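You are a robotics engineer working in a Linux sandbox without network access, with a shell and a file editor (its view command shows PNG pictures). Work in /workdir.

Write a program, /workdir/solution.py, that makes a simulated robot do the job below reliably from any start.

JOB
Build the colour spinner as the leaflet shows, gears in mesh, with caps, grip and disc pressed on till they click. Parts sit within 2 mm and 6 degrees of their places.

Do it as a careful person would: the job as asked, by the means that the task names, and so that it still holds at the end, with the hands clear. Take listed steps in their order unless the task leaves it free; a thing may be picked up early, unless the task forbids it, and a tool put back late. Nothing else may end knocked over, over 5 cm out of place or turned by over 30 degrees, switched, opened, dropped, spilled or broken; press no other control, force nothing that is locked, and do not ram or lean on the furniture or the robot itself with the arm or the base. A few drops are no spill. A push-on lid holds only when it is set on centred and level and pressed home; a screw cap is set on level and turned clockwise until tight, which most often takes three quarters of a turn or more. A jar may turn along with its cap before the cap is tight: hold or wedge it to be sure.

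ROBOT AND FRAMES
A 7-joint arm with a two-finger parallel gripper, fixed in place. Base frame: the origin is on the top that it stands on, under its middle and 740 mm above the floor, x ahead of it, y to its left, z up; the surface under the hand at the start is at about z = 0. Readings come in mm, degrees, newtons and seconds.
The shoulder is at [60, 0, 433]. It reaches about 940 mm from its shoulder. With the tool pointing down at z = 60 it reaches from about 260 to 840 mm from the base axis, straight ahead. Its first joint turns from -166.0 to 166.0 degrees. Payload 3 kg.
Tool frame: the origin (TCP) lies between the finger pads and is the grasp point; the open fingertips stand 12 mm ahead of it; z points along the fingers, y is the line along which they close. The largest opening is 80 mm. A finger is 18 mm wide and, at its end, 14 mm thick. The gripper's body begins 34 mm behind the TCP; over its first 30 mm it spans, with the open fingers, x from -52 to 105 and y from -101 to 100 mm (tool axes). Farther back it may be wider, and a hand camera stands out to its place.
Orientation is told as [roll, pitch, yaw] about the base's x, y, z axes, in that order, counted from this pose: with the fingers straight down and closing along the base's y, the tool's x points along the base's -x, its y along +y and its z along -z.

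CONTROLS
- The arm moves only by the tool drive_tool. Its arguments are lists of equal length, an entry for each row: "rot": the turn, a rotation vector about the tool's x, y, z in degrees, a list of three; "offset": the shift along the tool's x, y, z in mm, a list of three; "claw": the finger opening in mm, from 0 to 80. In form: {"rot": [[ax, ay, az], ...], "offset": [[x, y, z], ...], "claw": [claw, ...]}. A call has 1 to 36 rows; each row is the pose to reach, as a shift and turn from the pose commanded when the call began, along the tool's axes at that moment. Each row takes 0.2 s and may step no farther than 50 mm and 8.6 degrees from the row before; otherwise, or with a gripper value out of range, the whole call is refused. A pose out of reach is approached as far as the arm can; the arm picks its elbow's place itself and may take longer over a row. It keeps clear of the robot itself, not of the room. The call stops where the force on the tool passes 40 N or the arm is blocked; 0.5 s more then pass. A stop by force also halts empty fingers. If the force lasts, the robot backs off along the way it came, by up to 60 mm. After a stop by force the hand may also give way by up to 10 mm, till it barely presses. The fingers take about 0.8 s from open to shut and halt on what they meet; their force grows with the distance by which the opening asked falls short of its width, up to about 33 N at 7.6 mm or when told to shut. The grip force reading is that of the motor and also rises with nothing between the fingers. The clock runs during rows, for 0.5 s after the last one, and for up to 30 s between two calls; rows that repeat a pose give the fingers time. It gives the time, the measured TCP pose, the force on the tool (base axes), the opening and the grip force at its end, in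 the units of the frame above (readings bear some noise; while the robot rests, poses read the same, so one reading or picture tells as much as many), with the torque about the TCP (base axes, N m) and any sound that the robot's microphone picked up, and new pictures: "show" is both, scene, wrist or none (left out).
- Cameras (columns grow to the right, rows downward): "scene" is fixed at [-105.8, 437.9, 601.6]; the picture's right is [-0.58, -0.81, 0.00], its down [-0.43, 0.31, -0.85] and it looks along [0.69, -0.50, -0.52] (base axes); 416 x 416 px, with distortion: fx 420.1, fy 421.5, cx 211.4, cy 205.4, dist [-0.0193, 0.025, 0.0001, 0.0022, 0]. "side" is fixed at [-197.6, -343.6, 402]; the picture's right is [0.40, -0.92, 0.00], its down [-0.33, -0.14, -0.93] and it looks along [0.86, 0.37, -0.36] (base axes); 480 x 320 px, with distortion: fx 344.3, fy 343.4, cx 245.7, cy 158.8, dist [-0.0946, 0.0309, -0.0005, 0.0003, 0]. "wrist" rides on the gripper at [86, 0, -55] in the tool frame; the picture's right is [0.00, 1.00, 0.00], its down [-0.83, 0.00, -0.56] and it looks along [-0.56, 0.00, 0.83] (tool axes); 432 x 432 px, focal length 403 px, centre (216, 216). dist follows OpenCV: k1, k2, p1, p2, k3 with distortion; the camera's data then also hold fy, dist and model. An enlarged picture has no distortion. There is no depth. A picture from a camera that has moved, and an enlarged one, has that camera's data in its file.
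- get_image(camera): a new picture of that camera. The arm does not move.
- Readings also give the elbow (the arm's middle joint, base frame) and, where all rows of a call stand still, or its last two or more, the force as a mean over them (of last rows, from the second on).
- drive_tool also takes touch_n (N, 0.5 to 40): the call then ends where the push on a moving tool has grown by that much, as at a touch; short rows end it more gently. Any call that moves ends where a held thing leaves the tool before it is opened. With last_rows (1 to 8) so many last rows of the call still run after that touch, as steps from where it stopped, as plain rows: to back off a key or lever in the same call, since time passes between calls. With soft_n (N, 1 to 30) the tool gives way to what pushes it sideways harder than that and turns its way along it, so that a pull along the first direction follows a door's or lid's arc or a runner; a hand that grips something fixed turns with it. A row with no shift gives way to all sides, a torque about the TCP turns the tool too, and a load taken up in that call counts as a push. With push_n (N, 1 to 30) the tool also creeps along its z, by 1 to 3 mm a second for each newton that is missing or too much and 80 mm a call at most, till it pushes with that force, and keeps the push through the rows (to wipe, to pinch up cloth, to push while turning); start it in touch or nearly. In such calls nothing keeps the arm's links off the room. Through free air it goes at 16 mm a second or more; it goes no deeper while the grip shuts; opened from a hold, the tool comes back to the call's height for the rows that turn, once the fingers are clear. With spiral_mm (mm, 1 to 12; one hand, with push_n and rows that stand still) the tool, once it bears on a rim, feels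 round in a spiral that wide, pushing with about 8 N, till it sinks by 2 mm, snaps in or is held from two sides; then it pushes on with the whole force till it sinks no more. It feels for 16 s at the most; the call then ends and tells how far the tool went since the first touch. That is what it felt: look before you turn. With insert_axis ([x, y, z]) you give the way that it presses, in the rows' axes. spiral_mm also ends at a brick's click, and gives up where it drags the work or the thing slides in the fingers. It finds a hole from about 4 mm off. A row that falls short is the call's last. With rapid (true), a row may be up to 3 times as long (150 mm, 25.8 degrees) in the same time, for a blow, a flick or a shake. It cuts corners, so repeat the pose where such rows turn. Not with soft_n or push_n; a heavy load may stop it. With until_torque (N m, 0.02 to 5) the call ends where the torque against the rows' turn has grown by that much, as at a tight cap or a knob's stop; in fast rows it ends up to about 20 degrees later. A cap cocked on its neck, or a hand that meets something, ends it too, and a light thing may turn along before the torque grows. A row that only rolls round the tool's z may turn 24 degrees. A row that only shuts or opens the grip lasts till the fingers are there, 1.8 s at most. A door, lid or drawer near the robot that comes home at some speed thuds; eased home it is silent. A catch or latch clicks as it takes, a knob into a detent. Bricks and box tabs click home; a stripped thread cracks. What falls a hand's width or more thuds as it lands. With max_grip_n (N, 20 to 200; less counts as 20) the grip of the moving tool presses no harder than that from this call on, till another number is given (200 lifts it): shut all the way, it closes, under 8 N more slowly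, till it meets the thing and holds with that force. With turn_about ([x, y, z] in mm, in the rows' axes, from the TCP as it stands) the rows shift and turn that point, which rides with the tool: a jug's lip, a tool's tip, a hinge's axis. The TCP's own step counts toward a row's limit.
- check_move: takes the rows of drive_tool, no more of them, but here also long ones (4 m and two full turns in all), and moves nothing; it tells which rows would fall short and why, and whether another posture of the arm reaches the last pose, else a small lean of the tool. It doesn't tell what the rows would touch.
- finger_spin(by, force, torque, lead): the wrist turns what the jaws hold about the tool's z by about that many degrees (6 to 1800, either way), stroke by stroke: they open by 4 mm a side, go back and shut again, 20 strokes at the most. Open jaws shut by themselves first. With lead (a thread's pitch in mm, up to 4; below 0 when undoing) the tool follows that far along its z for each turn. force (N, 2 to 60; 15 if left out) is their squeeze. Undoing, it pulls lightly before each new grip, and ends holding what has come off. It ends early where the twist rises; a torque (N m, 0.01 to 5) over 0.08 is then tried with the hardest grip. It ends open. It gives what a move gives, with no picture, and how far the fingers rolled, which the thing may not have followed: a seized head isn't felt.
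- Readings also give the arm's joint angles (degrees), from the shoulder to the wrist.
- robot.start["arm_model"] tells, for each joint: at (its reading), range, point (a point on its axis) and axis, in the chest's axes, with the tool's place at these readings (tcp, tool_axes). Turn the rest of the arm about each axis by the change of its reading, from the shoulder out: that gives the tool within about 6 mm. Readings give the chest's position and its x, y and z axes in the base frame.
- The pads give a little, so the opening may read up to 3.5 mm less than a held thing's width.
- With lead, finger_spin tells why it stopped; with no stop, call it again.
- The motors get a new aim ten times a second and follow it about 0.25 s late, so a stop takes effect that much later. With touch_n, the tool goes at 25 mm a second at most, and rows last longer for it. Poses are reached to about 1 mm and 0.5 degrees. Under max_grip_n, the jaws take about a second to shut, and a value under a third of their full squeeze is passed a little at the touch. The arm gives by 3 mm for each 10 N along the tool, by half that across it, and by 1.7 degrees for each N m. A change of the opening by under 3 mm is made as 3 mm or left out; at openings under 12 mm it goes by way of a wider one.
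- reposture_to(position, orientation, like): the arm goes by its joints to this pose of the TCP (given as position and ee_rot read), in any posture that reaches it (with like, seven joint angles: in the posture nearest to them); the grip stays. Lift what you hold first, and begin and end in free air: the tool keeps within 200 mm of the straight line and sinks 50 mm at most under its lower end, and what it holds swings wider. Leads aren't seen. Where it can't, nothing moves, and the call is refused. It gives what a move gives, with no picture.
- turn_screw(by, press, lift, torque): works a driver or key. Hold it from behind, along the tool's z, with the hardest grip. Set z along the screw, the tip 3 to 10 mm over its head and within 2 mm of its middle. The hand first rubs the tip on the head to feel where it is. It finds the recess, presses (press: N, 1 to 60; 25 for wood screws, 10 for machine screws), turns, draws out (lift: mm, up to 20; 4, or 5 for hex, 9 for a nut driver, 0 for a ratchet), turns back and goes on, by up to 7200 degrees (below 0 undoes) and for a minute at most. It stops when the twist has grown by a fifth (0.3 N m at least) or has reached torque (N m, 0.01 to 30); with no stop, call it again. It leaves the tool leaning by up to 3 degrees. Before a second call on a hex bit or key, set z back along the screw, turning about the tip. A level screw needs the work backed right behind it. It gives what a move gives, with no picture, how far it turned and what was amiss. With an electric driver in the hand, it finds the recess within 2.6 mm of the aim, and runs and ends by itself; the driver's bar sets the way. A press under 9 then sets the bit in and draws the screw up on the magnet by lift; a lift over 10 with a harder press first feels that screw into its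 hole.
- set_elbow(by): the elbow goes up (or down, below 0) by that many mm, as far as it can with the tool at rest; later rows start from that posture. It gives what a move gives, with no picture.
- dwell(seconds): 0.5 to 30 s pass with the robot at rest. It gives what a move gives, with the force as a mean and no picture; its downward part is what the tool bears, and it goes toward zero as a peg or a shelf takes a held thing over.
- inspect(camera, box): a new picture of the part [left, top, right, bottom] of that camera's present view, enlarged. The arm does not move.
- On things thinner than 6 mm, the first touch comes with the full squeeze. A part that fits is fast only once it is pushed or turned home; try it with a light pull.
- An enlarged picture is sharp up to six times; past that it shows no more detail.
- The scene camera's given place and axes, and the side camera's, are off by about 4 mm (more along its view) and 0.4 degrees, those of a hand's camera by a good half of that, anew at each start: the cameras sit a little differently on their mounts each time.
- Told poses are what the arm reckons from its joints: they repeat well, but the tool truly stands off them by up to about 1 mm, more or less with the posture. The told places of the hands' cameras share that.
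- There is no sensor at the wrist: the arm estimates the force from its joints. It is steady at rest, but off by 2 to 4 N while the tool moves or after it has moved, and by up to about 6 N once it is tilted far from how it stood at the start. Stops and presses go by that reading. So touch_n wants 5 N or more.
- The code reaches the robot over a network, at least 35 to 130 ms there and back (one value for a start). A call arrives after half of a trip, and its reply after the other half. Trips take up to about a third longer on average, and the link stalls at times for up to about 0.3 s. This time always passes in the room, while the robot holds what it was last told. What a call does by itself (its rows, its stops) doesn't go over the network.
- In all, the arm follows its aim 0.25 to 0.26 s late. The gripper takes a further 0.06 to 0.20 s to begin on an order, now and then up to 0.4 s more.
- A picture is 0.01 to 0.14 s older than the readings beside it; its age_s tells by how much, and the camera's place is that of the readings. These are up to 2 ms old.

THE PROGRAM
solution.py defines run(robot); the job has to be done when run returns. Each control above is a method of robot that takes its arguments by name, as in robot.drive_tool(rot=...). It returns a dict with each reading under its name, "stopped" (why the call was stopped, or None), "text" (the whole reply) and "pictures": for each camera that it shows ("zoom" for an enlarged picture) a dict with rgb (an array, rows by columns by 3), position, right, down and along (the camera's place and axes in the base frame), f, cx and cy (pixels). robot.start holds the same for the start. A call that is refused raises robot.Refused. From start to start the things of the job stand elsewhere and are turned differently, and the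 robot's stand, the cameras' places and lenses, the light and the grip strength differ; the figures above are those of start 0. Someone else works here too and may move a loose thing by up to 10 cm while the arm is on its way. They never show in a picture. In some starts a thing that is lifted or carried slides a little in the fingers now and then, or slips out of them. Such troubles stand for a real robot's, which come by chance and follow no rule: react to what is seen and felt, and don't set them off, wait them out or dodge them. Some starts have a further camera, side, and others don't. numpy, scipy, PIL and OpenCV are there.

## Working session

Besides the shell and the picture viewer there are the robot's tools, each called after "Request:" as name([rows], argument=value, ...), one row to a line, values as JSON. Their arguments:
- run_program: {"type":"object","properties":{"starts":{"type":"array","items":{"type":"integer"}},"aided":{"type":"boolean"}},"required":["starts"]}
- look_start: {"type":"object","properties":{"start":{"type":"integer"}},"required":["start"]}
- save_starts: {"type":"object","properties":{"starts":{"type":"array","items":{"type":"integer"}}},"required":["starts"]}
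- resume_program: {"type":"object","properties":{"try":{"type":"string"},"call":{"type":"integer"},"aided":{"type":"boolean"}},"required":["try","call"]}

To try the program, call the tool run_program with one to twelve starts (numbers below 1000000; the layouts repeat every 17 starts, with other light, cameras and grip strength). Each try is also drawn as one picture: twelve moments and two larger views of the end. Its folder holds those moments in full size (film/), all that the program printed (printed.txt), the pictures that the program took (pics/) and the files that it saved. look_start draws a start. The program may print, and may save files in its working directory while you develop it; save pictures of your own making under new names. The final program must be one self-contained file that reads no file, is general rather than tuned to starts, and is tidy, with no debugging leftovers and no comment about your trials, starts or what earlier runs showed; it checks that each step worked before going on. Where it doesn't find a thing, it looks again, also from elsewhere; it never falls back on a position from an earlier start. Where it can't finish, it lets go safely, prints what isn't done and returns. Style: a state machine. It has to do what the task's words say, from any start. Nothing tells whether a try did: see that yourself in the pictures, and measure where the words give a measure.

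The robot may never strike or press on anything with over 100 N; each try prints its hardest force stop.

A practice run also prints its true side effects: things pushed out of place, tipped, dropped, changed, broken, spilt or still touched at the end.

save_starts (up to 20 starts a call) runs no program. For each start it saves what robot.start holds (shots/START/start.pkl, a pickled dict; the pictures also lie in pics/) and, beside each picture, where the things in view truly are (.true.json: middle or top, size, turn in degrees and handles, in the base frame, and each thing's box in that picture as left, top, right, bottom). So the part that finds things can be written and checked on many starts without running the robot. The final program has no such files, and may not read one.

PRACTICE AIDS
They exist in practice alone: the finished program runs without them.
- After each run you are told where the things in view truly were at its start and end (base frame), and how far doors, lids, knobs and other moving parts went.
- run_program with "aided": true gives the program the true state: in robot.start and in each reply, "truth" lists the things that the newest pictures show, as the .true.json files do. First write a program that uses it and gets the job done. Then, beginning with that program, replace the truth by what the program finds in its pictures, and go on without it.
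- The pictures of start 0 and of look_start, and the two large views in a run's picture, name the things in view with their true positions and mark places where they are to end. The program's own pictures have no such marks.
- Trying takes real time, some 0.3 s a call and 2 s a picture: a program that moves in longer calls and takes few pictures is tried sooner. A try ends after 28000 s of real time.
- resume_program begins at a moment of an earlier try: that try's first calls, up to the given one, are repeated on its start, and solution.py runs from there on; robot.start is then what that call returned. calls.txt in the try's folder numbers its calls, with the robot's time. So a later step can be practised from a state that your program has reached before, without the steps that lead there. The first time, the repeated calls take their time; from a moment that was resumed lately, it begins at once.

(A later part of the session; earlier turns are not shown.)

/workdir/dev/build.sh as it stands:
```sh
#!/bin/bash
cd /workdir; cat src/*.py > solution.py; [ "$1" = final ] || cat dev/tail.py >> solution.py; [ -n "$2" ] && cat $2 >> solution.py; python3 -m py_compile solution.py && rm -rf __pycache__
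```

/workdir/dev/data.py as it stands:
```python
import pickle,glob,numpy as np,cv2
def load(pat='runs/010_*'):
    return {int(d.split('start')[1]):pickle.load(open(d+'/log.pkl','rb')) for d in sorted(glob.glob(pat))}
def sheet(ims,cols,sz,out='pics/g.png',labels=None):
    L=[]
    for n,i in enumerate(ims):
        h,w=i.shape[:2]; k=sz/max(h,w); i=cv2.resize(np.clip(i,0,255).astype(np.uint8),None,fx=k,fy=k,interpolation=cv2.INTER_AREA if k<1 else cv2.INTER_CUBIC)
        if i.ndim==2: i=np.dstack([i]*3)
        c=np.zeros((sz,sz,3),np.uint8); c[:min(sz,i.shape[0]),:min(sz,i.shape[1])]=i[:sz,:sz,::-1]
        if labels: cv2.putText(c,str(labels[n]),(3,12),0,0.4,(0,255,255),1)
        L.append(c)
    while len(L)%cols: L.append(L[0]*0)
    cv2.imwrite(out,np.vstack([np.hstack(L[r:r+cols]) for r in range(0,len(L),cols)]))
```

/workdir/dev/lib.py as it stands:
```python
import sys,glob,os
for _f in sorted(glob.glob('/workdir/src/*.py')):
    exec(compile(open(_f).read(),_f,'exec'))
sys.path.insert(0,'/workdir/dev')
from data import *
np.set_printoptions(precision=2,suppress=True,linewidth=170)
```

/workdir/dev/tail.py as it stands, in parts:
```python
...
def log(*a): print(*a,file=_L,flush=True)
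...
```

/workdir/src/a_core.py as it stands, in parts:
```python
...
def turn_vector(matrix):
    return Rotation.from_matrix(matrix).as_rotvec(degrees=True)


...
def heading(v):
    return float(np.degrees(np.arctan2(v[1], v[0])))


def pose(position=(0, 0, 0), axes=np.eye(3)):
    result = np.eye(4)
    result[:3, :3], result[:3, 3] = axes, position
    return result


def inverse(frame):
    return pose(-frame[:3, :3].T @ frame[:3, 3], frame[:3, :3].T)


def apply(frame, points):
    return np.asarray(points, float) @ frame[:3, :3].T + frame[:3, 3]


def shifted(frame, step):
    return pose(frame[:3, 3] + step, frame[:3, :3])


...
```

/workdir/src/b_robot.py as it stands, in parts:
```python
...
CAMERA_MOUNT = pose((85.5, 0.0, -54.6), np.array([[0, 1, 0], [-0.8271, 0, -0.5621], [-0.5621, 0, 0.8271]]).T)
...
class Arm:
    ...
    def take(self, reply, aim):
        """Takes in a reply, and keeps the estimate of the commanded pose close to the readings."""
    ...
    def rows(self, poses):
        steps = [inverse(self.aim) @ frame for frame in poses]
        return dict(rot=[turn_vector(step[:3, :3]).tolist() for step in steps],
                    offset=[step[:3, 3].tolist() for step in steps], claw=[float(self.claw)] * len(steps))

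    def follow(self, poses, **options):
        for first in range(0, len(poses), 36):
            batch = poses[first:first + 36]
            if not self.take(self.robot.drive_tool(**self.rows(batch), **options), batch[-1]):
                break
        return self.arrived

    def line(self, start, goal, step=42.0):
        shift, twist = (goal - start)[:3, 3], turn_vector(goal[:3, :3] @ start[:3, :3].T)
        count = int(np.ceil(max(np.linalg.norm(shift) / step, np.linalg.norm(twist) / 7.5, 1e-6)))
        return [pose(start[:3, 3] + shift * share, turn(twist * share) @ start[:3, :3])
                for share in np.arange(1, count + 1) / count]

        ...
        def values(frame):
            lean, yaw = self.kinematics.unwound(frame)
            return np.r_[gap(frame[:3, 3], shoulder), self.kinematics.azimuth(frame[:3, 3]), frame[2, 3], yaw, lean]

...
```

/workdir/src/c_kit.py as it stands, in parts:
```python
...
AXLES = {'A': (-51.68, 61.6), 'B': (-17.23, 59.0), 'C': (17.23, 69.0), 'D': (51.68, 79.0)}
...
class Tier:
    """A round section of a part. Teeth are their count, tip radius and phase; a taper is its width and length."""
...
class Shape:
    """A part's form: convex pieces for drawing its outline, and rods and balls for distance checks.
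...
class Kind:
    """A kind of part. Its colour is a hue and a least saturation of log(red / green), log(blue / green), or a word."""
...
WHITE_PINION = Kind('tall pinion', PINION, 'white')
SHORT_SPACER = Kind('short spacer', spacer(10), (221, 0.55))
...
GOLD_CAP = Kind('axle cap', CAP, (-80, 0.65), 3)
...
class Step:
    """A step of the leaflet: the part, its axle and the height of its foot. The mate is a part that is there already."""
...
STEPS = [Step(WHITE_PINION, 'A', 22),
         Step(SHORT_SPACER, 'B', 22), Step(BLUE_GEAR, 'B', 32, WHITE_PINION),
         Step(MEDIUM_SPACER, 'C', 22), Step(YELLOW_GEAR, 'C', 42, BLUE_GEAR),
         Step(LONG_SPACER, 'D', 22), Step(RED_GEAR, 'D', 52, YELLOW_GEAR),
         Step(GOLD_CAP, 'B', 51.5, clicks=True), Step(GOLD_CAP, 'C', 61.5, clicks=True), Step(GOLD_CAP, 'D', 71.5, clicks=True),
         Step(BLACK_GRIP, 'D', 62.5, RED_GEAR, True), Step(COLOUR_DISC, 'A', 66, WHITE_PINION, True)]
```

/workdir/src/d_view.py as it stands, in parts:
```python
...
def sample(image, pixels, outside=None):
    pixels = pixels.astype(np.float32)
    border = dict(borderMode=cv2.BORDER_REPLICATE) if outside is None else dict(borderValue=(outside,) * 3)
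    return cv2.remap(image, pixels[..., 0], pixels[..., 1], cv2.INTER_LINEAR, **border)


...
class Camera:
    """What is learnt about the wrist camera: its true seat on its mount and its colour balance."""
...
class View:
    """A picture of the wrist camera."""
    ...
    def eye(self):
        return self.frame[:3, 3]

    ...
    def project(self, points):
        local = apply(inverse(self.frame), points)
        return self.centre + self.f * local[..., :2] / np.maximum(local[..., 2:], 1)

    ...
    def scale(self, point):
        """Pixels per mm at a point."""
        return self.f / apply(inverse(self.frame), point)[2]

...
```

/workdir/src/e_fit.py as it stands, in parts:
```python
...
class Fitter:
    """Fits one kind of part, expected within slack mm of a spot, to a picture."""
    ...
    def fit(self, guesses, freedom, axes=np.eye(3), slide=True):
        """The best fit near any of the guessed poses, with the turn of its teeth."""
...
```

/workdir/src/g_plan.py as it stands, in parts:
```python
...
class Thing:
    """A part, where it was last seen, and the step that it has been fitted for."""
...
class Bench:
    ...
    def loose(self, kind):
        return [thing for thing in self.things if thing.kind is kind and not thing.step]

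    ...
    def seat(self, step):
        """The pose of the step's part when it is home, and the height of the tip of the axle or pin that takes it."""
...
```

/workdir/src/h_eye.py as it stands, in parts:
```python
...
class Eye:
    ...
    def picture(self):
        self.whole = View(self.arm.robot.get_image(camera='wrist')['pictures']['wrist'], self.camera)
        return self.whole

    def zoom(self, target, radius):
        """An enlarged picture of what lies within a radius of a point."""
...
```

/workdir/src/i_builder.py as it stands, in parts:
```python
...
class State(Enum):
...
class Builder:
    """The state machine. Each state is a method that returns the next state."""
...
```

```bash
cd /workdir && python3 - <<'E'
p='src/b_robot.py'; s=open(p).read()
s=s.replace("""        steps = [inverse(self.aim) @ frame for frame in poses]
        return dict(rot=[turn_vector(step[:3, :3]).tolist() for step in steps],
                    offset""","""        steps, turns = [inverse(self.aim) @ frame for frame in poses], [np.zeros(3)]
        for step in steps:
            vector = turn_vector(step[:3, :3])
            long_way = vector * (1 - 360 / max(np.linalg.norm(vector), 1e-9))
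            turns.append(min(vector, long_way, key=lambda way: np.linalg.norm(way - turns[-1])))
        return dict(rot=[vector.tolist() for vector in turns[1:]],
                    offset""")
s=s.replace("""        for first in range(0, len(poses), 36):
            batch = poses[first:first + 36]""","""        for first in range(0, len(poses), 23):
            batch = poses[first:first + 23]""")
open(p,'w').write(s)
E
cat > dev/x1.py <<'E'

def _truth(b,name): 
    b.eye.picture(); return [(np.array(t['centre']),t.get('yaw')) for t in b.arm.robot.truth if t['name']==name]
def _cam(b): return (b.eye.whole.told@inverse(CAMERA_MOUNT))[:3,3]
def x_survey(s):
    s.bench.leaflet=None
    for t in s.arm.robot.start['truth']+s.arm.robot.truth:
        for k in (WHITE_PINION,SHORT_SPACER,GOLD_CAP):
            if t['name']==k.name and not s.bench.loose(k) and t['centre'][0]>400: s.bench.things.append(Thing(k,pose(np.array(t['centre'])-k.shape.middle)))
    s.bench.leaflet=s.bench.plate@pose((80,160,0))
    return State.NEXT_STEP
Builder.survey=x_survey
STEPS[:]=[[Step(WHITE_PINION,'A',22)],[Step(SHORT_SPACER,'B',22)]][0]
def x_insert(s):
    np.set_printoptions(precision=2)
    arm,plan=s.arm,s.plan; seat,tip=s.bench.seat(s.step); r=arm.robot
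    s.eye.picture(); s.eye.zoom(np.r_[seat[:2,3],tip],20)
    log('plate',_truth(s,'gear plate'),s.bench.plate[:3,3],heading(s.bench.plate[:3,0]))
    cmd=[arm.aim.copy()]
    def go(T,n=1,**k):
        arm.aim=cmd[0]; P=arm.line(cmd[0],T,4)+[T]*n; rep=r.drive_tool(**arm.rows(P),**k); arm.take(rep,T); cmd[0]=T
        return rep
    E=shifted(plan.hover,-Z*14)
    go(E)
    for dx,dy in ((0,0),(.3,0),(.6,0),(.9,0),(1.2,0),(.9,0),(.6,0),(.3,0),(0,0),(-.3,0),(0,.3),(0,.6),(0,.9),(0,1.2),(0,.9),(0,.6),(0,.3),(0,0),(0,-.3)):
        rep=go(shifted(E,(dx,dy,0))); a=arm.at[:3,3]-E[:3,3]; rep=r.dwell(seconds=1); log((dx,dy),a,rep['position']-E[:3,3],rep['ee_rot'],rep['contact_force'])
    for dx,dy in ((0,0),(0,1),(0,-1),(0,1.7),(0,-1.7)):
        go(shifted(E,(dx,dy,3))); go(shifted(E,(dx,dy,0))); log('offset',dx,dy,_truth(s,s.thing.kind.name),_truth(s,'gear plate'),_cam(s)-E[:3,3])
        for dz in (2,3,4,5,6,7,8,10,12):
            rep=go(shifted(E,(dx,dy,-dz))); log('  ',dz,arm.at[:3,3]-E[:3,3],rep['contact_force'])
            if rep['stopped'] or rep['contact_force'][2]>25: break
        log('   then',_truth(s,s.thing.kind.name),_truth(s,'gear plate'))
        go(shifted(E,(dx,dy,0)))
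    return State.END
Builder.insert=x_insert
E
dev/build.sh dev dev/x1.py
```

```text
(no output)
```

Request:
run_program(starts=[0], aided=true)

```text
start 0: the program ran to its end; ended at 169 s after 166 calls; force stops 0; side effects: gear pinion is still touched; picture: runs/012_start0/film.png
truly, at the start (base frame, mm): gear plate middle [495.0, -60.0, 46.0], turned -180.0 degrees; tall pinion middle [465.0, -159.0, 26.0], turned 89.0 degrees; short spacer middle [780.0, 120.0, 5.0], turned 114.0 degrees; medium spacer middle [286.0, 20.0, 22.0], turned -90.0 degrees; long spacer middle [654.0, -10.0, 27.0], turned -87.0 degrees; double gear middle [787.0, -46.0, 22.0], turned 115.0 degrees; double gear middle [235.0, -70.0, 22.0], turned -180.0 degrees; crank gear middle [335.0, -70.0, 25.0], turned -180.0 degrees; axle cap middle [673.0, 107.0, 7.0], turned 12.0 degrees; axle cap middle [489.0, 65.0, 19.0], turned -26.0 degrees; axle cap middle [215.0, -129.0, 7.0], turned -85.0 degrees; crank grip middle [439.0, 59.0, 20.0], turned -178.0 degrees; colour disc middle [605.0, 38.0, 18.0], turned 180.0 degrees; gear project board middle [495.0, -20.0, 10.0], turned 180.0 degrees
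truly, at the end (base frame, mm): gear plate middle [495.0, -61.0, 46.0], turned 179.0 degrees; tall pinion middle [546.0, -62.0, 88.0], turned 89.0 degrees; short spacer middle [780.0, 120.0, 5.0], turned 114.0 degrees; medium spacer middle [286.0, 20.0, 22.0], turned -90.0 degrees; long spacer middle [654.0, -10.0, 27.0], turned -87.0 degrees; double gear middle [787.0, -46.0, 22.0], turned 115.0 degrees; double gear middle [235.0, -70.0, 22.0], turned 180.0 degrees; crank gear middle [335.0, -70.0, 25.0], turned 180.0 degrees; axle cap middle [673.0, 107.0, 7.0], turned 12.0 degrees; axle cap middle [489.0, 65.0, 19.0], turned -27.0 degrees; axle cap middle [215.0, -129.0, 7.0], turned -85.0 degrees; crank grip middle [438.0, 58.0, 20.0], turned -143.0 degrees; colour disc middle [605.0, 38.0, 18.0], turned 180.0 degrees; gear project board middle [495.0, -20.0, 10.0], turned 180.0 degrees; colour spinner leaflet middle [411.0, -306.0, 133.0], turned 176.0 degrees
```

```bash
cd /workdir && grep -v "^>" runs/012_start0/log.txt | sed 's/array//g' | cut -c1-170; ls runs/012_start0/pics | grep png | tr '\n' ' '
```

```text
   #14 set_e {'by': 150} t15 [428.8, -85.6, 140.9] F [1.8, 0.9, -1.2] op 80.1 out of reach, approached as far as the arm can: row 1
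   #23 set_e {'by': 150} t24 [495.7, -17.3, 161.9] F [0.3, -0.1, -0.7] op 80.1 out of reach, approached as far as the arm can: row 1
   plan grasp [ 464.9 -158.8   39.5] y120 p5 r0 c9 0.8s
   v0 loose tall pinion q0.68 [29.7 99.3  0. ] tilt0.0 spin-162.3 truth-fit [-0.5  0.8  0.5] 0.8s
   plan grasp [ 465.4 -159.6   39. ] y120 p5 r-0 c7 0.7s
   #37 drive {'touch_n': 8} t43 [465.4, -159.6, 38.5] F [1.6, 2.3, -0.4] op 27.9 
   plan fitting [547.  -60.4  60.9] y120 p5 r-0 c0 0.0s
   v1 held tall pinion q0.53 moved [ 0.1  0.1 -0.8] turned [ 0.1 -0.7  0. ] truth-fit [-0.   1.1 -0.4] 0.4s
   plan fitting [547.  -60.3  60.1] y120 p6 r0 c0 0.0s
plate [(([495., -60.,  46.]), -180.0)] [495.4  -60.5   -0.05] 179.8994347211458
(0, 0) [-0.19  0.02  0.27] [-0.19  0.02  0.27] [0.2, 5.6, 120.1] [1.4, 0.8, 0.6]
(0.3, 0) [-0.19  0.02  0.27] [-0.19  0.02  0.27] [0.2, 5.6, 120.1] [1.2, 0.8, 0.7]
(0.6, 0) [ 0.91 -0.08  0.07] [ 0.91 -0.08  0.07] [0.2, 5.6, 120.1] [3.0, 1.0, 0.5]
(0.9, 0) [ 0.91 -0.08  0.07] [ 0.91 -0.08  0.07] [0.2, 5.6, 120.1] [2.9, 1.1, 0.8]
(1.2, 0) [ 0.91 -0.08  0.07] [ 0.91 -0.08  0.07] [0.2, 5.6, 120.1] [2.9, 1.2, 0.8]
(0.9, 0) [ 0.91 -0.08  0.07] [ 0.91 -0.08  0.07] [0.2, 5.6, 120.1] [2.8, 1.1, 0.8]
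(0.6, 0) [ 0.91 -0.08  0.07] [ 0.91 -0.08  0.07] [0.2, 5.6, 120.1] [3.0, 0.9, 0.8]
(0.3, 0) [ 0.91 -0.08  0.07] [ 0.91 -0.08  0.07] [0.2, 5.6, 120.1] [2.7, 1.0, 1.0]
(0, 0) [0.31 0.22 0.17] [0.31 0.22 0.17] [0.2, 5.6, 120.1] [2.5, 2.8, -0.4]
(-0.3, 0) [0.31 0.22 0.17] [0.31 0.22 0.17] [0.2, 5.6, 120.1] [2.4, 2.8, -0.4]
(0, 0.3) [0.31 0.22 0.17] [0.31 0.22 0.17] [0.2, 5.6, 120.1] [2.7, 2.8, -0.5]
(0, 0.6) [0.31 0.22 0.17] [0.31 0.22 0.17] [0.2, 5.6, 120.1] [2.4, 2.8, -0.7]
(0, 0.9) [-0.49  0.82 -0.03] [-0.49  0.72 -0.03] [0.2, 5.6, 120.1] [0.1, 1.7, -1.2]
(0, 1.2) [-0.49  0.72 -0.03] [-0.49  0.72 -0.03] [0.2, 5.6, 120.1] [0.0, 1.7, -1.2]
(0, 0.9) [-0.49  0.72 -0.03] [-0.49  0.72 -0.03] [0.2, 5.6, 120.1] [0.2, 1.9, -1.3]
(0, 0.6) [-0.49  0.72 -0.03] [-0.49  0.72 -0.03] [0.2, 5.6, 120.1] [0.2, 2.0, -1.4]
(0, 0.3) [0.41 0.22 0.07] [0.31 0.22 0.07] [0.2, 5.6, 120.1] [1.1, 0.6, -1.2]
(0, 0) [0.41 0.22 0.07] [0.41 0.22 0.07] [0.2, 5.6, 120.1] [0.9, 0.5, -1.1]
(0, -0.3) [0.31 0.22 0.07] [0.31 0.22 0.07] [0.2, 5.6, 120.1] [1.1, 0.5, -1.0]
offset 0 0 [(([546., -61.,  89.]), 89.0)] [(([495., -60.,  46.]), -180.0)] [-0.07 -0.62  0.33]
   2 [ 0.01 -0.18 -1.93] [2.4, 0.1, 0.2]
   3 [ 0.21  0.12 -2.73] [3.2, 0.6, 1.8]
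   4 [ 0.31  0.22 -2.93] [3.0, 1.9, 2.9]
   5 [ 0.21  0.32 -4.63] [2.8, 2.8, 1.3]
   6 [ 0.21  0.52 -5.53] [3.1, 1.7, 1.8]
   7 [ 0.21  0.52 -5.93] [4.6, 2.1, 2.1]
   8 [ 0.01  0.52 -7.13] [3.1, 2.2, 0.9]
   10 [ 0.11  0.22 -9.53] [1.9, 1.6, -0.7]
   12 [  0.11   0.52 -11.53] [2.5, 2.9, 0.4]
   then [(([546., -60.,  77.]), 89.0)] [(([495., -60.,  46.]), 180.0)]
offset 0 1 [(([547., -60.,  89.]), 89.0)] [(([495., -60.,  46.]), 180.0)] [0.17 0.29 0.02]
   2 [-0.29  1.52 -2.13] [2.9, 2.3, -0.9]
   3 [-0.09  1.32 -2.53] [2.5, 1.9, 2.4]
   4 [ 0.11  0.82 -2.73] [2.2, 1.9, 3.3]
   5 [ 0.31  0.52 -4.73] [1.2, -1.1, 1.3]
   6 [ 0.21  0.62 -6.03] [2.0, -1.0, 0.5]
   7 [ 0.41  0.32 -7.03] [0.8, 0.0, 0.6]
   8 [ 0.11  0.42 -8.13] [1.4, 0.6, 0.2]
   10 [ 0.31  0.52 -9.23] [3.9, -0.6, 0.2]
   12 [  0.21   0.22 -12.23] [2.2, -0.7, -0.9]
   then [(([546., -60.,  77.]), 89.0)] [(([495., -60.,  46.]), 180.0)]
offset 0 -1 [(([547., -61.,  89.]), 89.0)] [(([495., -60.,  46.]), 180.0)] [-0.05 -1.32  0.32]
   2 [ 0.21 -0.78 -2.03] [2.3, 0.9, -0.5]
   3 [ 0.41 -0.38 -2.43] [2.7, 1.6, 1.2]
   4 [ 0.31 -0.48 -2.43] [3.0, 3.1, 2.2]
   5 [ 0.31 -0.48 -2.43] [2.6, 3.2, 4.7]
   6 [ 0.41 -0.48 -2.63] [1.8, 3.7, 7.0]
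   7 [ 0.51 -0.38 -2.83] [0.9, 3.8, 9.2]
   8 [ 0.21 -0.58 -7.73] [3.3, 4.0, 1.7]
   10 [ 0.11 -0.68 -9.23] [2.5, 5.1, 1.6]
   12 [  0.11  -0.68 -11.53] [3.6, 3.9, 2.3]
   then [(([546., -61.,  77.]), 89.0)] [(([495., -60.,  46.]), 180.0)]
offset 0 1.7 [(([546., -59.,  89.]), 89.0)] [(([495., -61.,  46.]), 179.0)] [-0.17  0.77  0.12]
   2 [ 0.41  1.42 -1.43] [0.5, 0.8, 2.1]
   3 [ 0.51  1.42 -1.43] [-0.6, 0.8, 5.7]
   4 [ 0.61  1.52 -1.43] [-1.4, 0.7, 8.4]
   5 [ 0.71  1.62 -1.53] [-0.6, -0.5, 10.3]
   6 [ 0.81  1.72 -1.53] [-1.2, -0.6, 12.9]
   7 [ 0.81  1.72 -1.53] [-0.9, 1.1, 15.0]
   8 [ 0.91  1.72 -1.53] [-1.8, 1.3, 17.4]
   10 [ 1.11  1.52 -1.53] [-3.4, 1.4, 22.3]
   12 [ 1.71  1.42 -1.73] [-4.6, 1.7, 26.6]
   then [(([548., -59.,  87.]), 89.0)] [(([495., -61.,  46.]), 179.0)]
offset 0 -1.7 [(([546., -62.,  89.]), 89.0)] [(([495., -61.,  46.]), 179.0)] [ 0.25 -2.63  0.2 ]
   2 [ 0.31 -1.78 -2.13] [2.0, 2.4, 0.7]
   3 [ 0.51 -1.58 -3.13] [1.0, 3.4, 1.9]
   4 [ 0.61 -1.38 -4.13] [0.4, 3.0, 0.9]
   5 [ 0.51 -1.38 -5.03] [2.3, 2.8, 1.2]
   6 [ 0.41 -1.68 -5.53] [2.2, 3.4, 1.8]
   7 [ 0.61 -1.78 -7.13] [0.9, 1.9, 0.3]
   8 [ 0.41 -1.48 -7.73] [1.9, 3.2, 1.0]
   10 [  0.31  -1.68 -10.13] [-0.3, 2.0, 0.1]
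   12 [  0.51  -1.58 -12.73] [1.3, 1.9, 2.6]
   then [(([547., -62.,  77.]), 89.0)] [(([495., -61.,  46.]), 179.0)]
000_scene.png 000_side.png 000_wrist.png 005_wrist.png 010_zoom.png 015_zoom.png 021_zoom.png 025_zoom.png 032_zoom.png 036_zoom.png 041_zoom.png 052_zoom.png 053_wrist.png 054_zoom.png 055_wrist.png 107_wrist.png 108_wrist.png 119_wrist.png 120_wrist.png 125_wrist.png 126_wrist.png 137_wrist.png 138_wrist.png 143_wrist.png 144_wrist.png 155_wrist.png 156_wrist.png 161_wrist.png 162_wrist.png 173_wrist.png 174_wrist.png 178_wrist.png 179_wrist.png 190_wrist.png 191_wrist.png 
```

```bash
cd /workdir && python3 - <<'E'
exec(open('dev/lib.py').read())
ims=[cv2.imread(f)[...,::-1] for f in ['runs/012_start0/pics/%s.png'%n for n in('052_zoom','053_wrist','054_zoom','055_wrist','032_zoom','010_zoom')]]
sheet(ims,3,420)
E
```

```text
(no output)
```

View /workdir/pics/g.png

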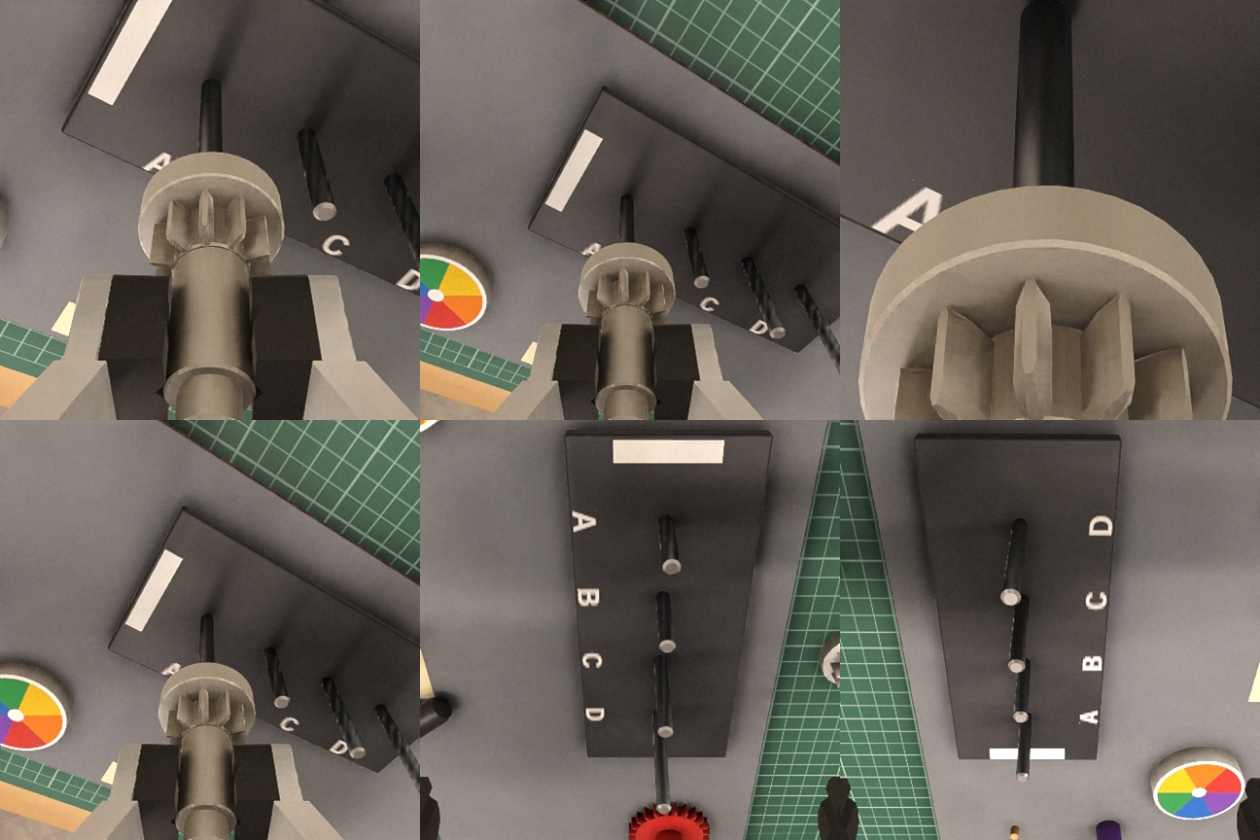

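```bash
cd /workdir && cat > dev/t_tip.py <<'E'
exec(open('dev/lib.py').read())
D=load(); CAL=pickle.load(open('dev/cal.pkl','rb')); ims=[]
for s,d in D.items():
    cam=Camera(); cam.seat,cam.gains,P=CAL[s]
    V=[View(e['pic'],cam) for e in d['log'] if e['name']=='plate']
    for v in (V[0],V[1],V[2],V[-1]):
        for x,z in list(AXLES.values())[:4:1][1:]:
            c=v.project(apply(P,(x,0,z))); k=v.scale(apply(P,(x,0,z)))
            ims.append(sample(v.rgb,c+np.stack(np.meshgrid(*[np.linspace(-7,7,100)*k]*2),-1)))
sheet(ims,12,100)
E
python3 dev/t_tip.py
```

```text
(no output)
```

View /workdir/pics/g.png

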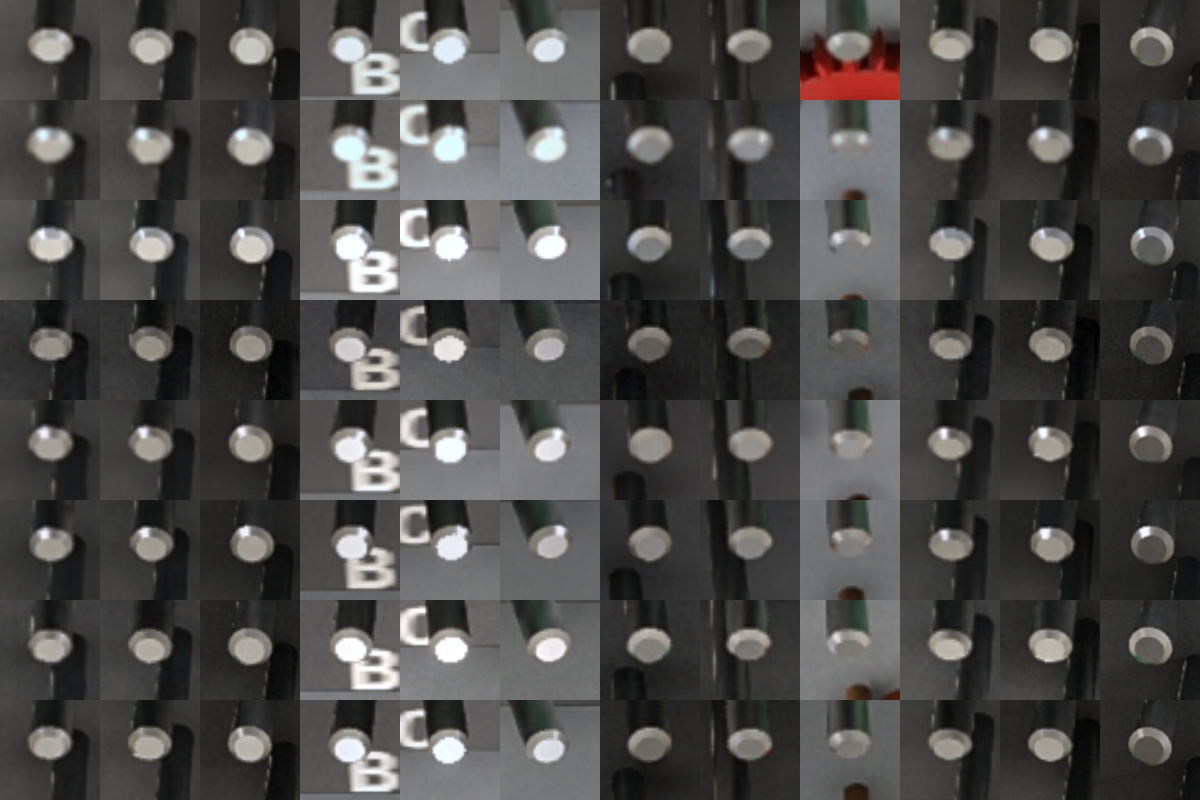

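```bash
cd /workdir && cat > dev/t_tip.py <<'E'
exec(open('dev/lib.py').read())
D=load(); CAL=pickle.load(open('dev/cal.pkl','rb'))
AXLE_TIP=Kind('axle tip',Shape([Tier(0,0.9,3.0,taper=(0.9,0.9))],(0,0.9)),'white')
for s,d in D.items():
    cam=Camera(); cam.seat,cam.gains,P=CAL[s]
    A=[];B=[];W=[]
    for e in d['log']:
        T=View(e['pic'],cam).told@inverse(CAMERA_MOUNT); R_=e['at'][:3,:3]
        A.append(np.hstack([np.eye(3),R_])); B.append(T[:3,3]-e['at'][:3,3]); W.append(turn_vector(T[:3,:3]@R_.T))
    A=np.vstack(A+[0.3*np.eye(6)]); x=np.linalg.lstsq(A,np.r_[np.ravel(B),np.zeros(6)],rcond=None)[0]; w=np.linalg.lstsq(A,np.r_[np.ravel(W),np.zeros(6)],rcond=None)[0]
    E=[];Q=[];F=[]
    for v in [View(e['pic'],cam) for e in d['log'] if e['name']=='plate']:
        for ax,z in AXLES.values():
            for off,L in (((1.5,-1,0),E),((3,13,0),F)):
                g=P@pose((ax,0,z-.9))@pose(off); f=Fitter(v,AXLE_TIP,g[:3,3],3).fit([g],(3,3,.05,.1,.1,.1))
                if L is E: E.append((inverse(P)@f.frame)[:2,3]-(ax,0)); Q.append(f.quality)
                else: F.append(f.quality)
    E=np.array(E); Q=np.array(Q); ok=Q>.45
    print(s,'base',x[:3],'tool',x[3:],'res %.2f'%(A@x-np.r_[np.ravel(B),np.zeros(6)]).std(),'rot',w,'| tips',ok.sum(),len(ok),E[ok].mean(0),E[ok].std(0),abs(E[ok]).max(0),np.percentile(Q,(10,50)),'false',np.percentile(F,(50,90,100)))
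E
python3 dev/t_tip.py
```

```text
18 base [-0.16 -0.44  0.09] tool [0.07 0.04 0.14] res 0.18 rot [-0.    0.13  0.    0.02 -0.02 -0.01] | tips 24 24 [ 0.19 -0.03] [0.31 0.13] [1.18 0.26] [0.58 0.81] false [0.12 0.2  0.55]
19 base [ 0.26 -0.26  0.18] tool [ 0.2  -0.    0.11] res 0.14 rot [-0.01  0.1   0.04 -0.01 -0.    0.06] | tips 23 24 [0.25 0.17] [0.62 0.23] [2.77 0.91] [0.61 0.76] false [0.15 0.37 0.62]
21 base [-0.08 -0.66  0.03] tool [ 0.07  0.13 -0.02] res 0.12 rot [-0.01  0.01  0.06 -0.02 -0.02 -0.01] | tips 22 24 [0.12 0.12] [0.27 0.3 ] [0.64 0.71] [0.53 0.79] false [0.12 0.21 0.58]
22 base [0.48 0.54 0.03] tool [ 0.1  -0.05 -0.11] res 0.14 rot [ 0.03 -0.04 -0.03 -0.01  0.   -0.  ] | tips 23 24 [0.17 0.06] [0.28 0.16] [0.51 0.34] [0.54 0.82] false [0.18 0.23 0.59]
28 base [ 0.21 -0.48 -0.12] tool [ 0.1  -0.07 -0.18] res 0.14 rot [ 0.05 -0.02 -0.04 -0.01 -0.01  0.  ] | tips 23 24 [0.33 0.03] [0.81 0.15] [3.73 0.41] [0.48 0.78] false [0.11 0.2  0.55]
31 base [ 0.27  0.59 -0.06] tool [ 0.1   0.03 -0.1 ] res 0.14 rot [ 0.    0.02  0.07  0.   -0.01  0.03] | tips 23 24 [0.09 0.02] [0.34 0.31] [0.62 0.73] [0.54 0.79] false [0.11 0.19 0.6 ]
32 base [-0.06  0.58  0.09] tool [0.13 0.13 0.09] res 0.17 rot [ 0.   -0.01  0.09 -0.01 -0.01  0.03] | tips 24 24 [0.07 0.02] [0.2  0.15] [0.82 0.55] [0.59 0.81] false [0.16 0.25 0.62]
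33 base [ 0.04  0.44 -0.12] tool [ 0.08 -0.01 -0.11] res 0.14 rot [ 0.04  0.04  0.05 -0.01 -0.01 -0.01] | tips 23 24 [0.14 0.05] [0.32 0.07] [0.66 0.21] [0.63 0.82] false [0.13 0.21 0.61]
```

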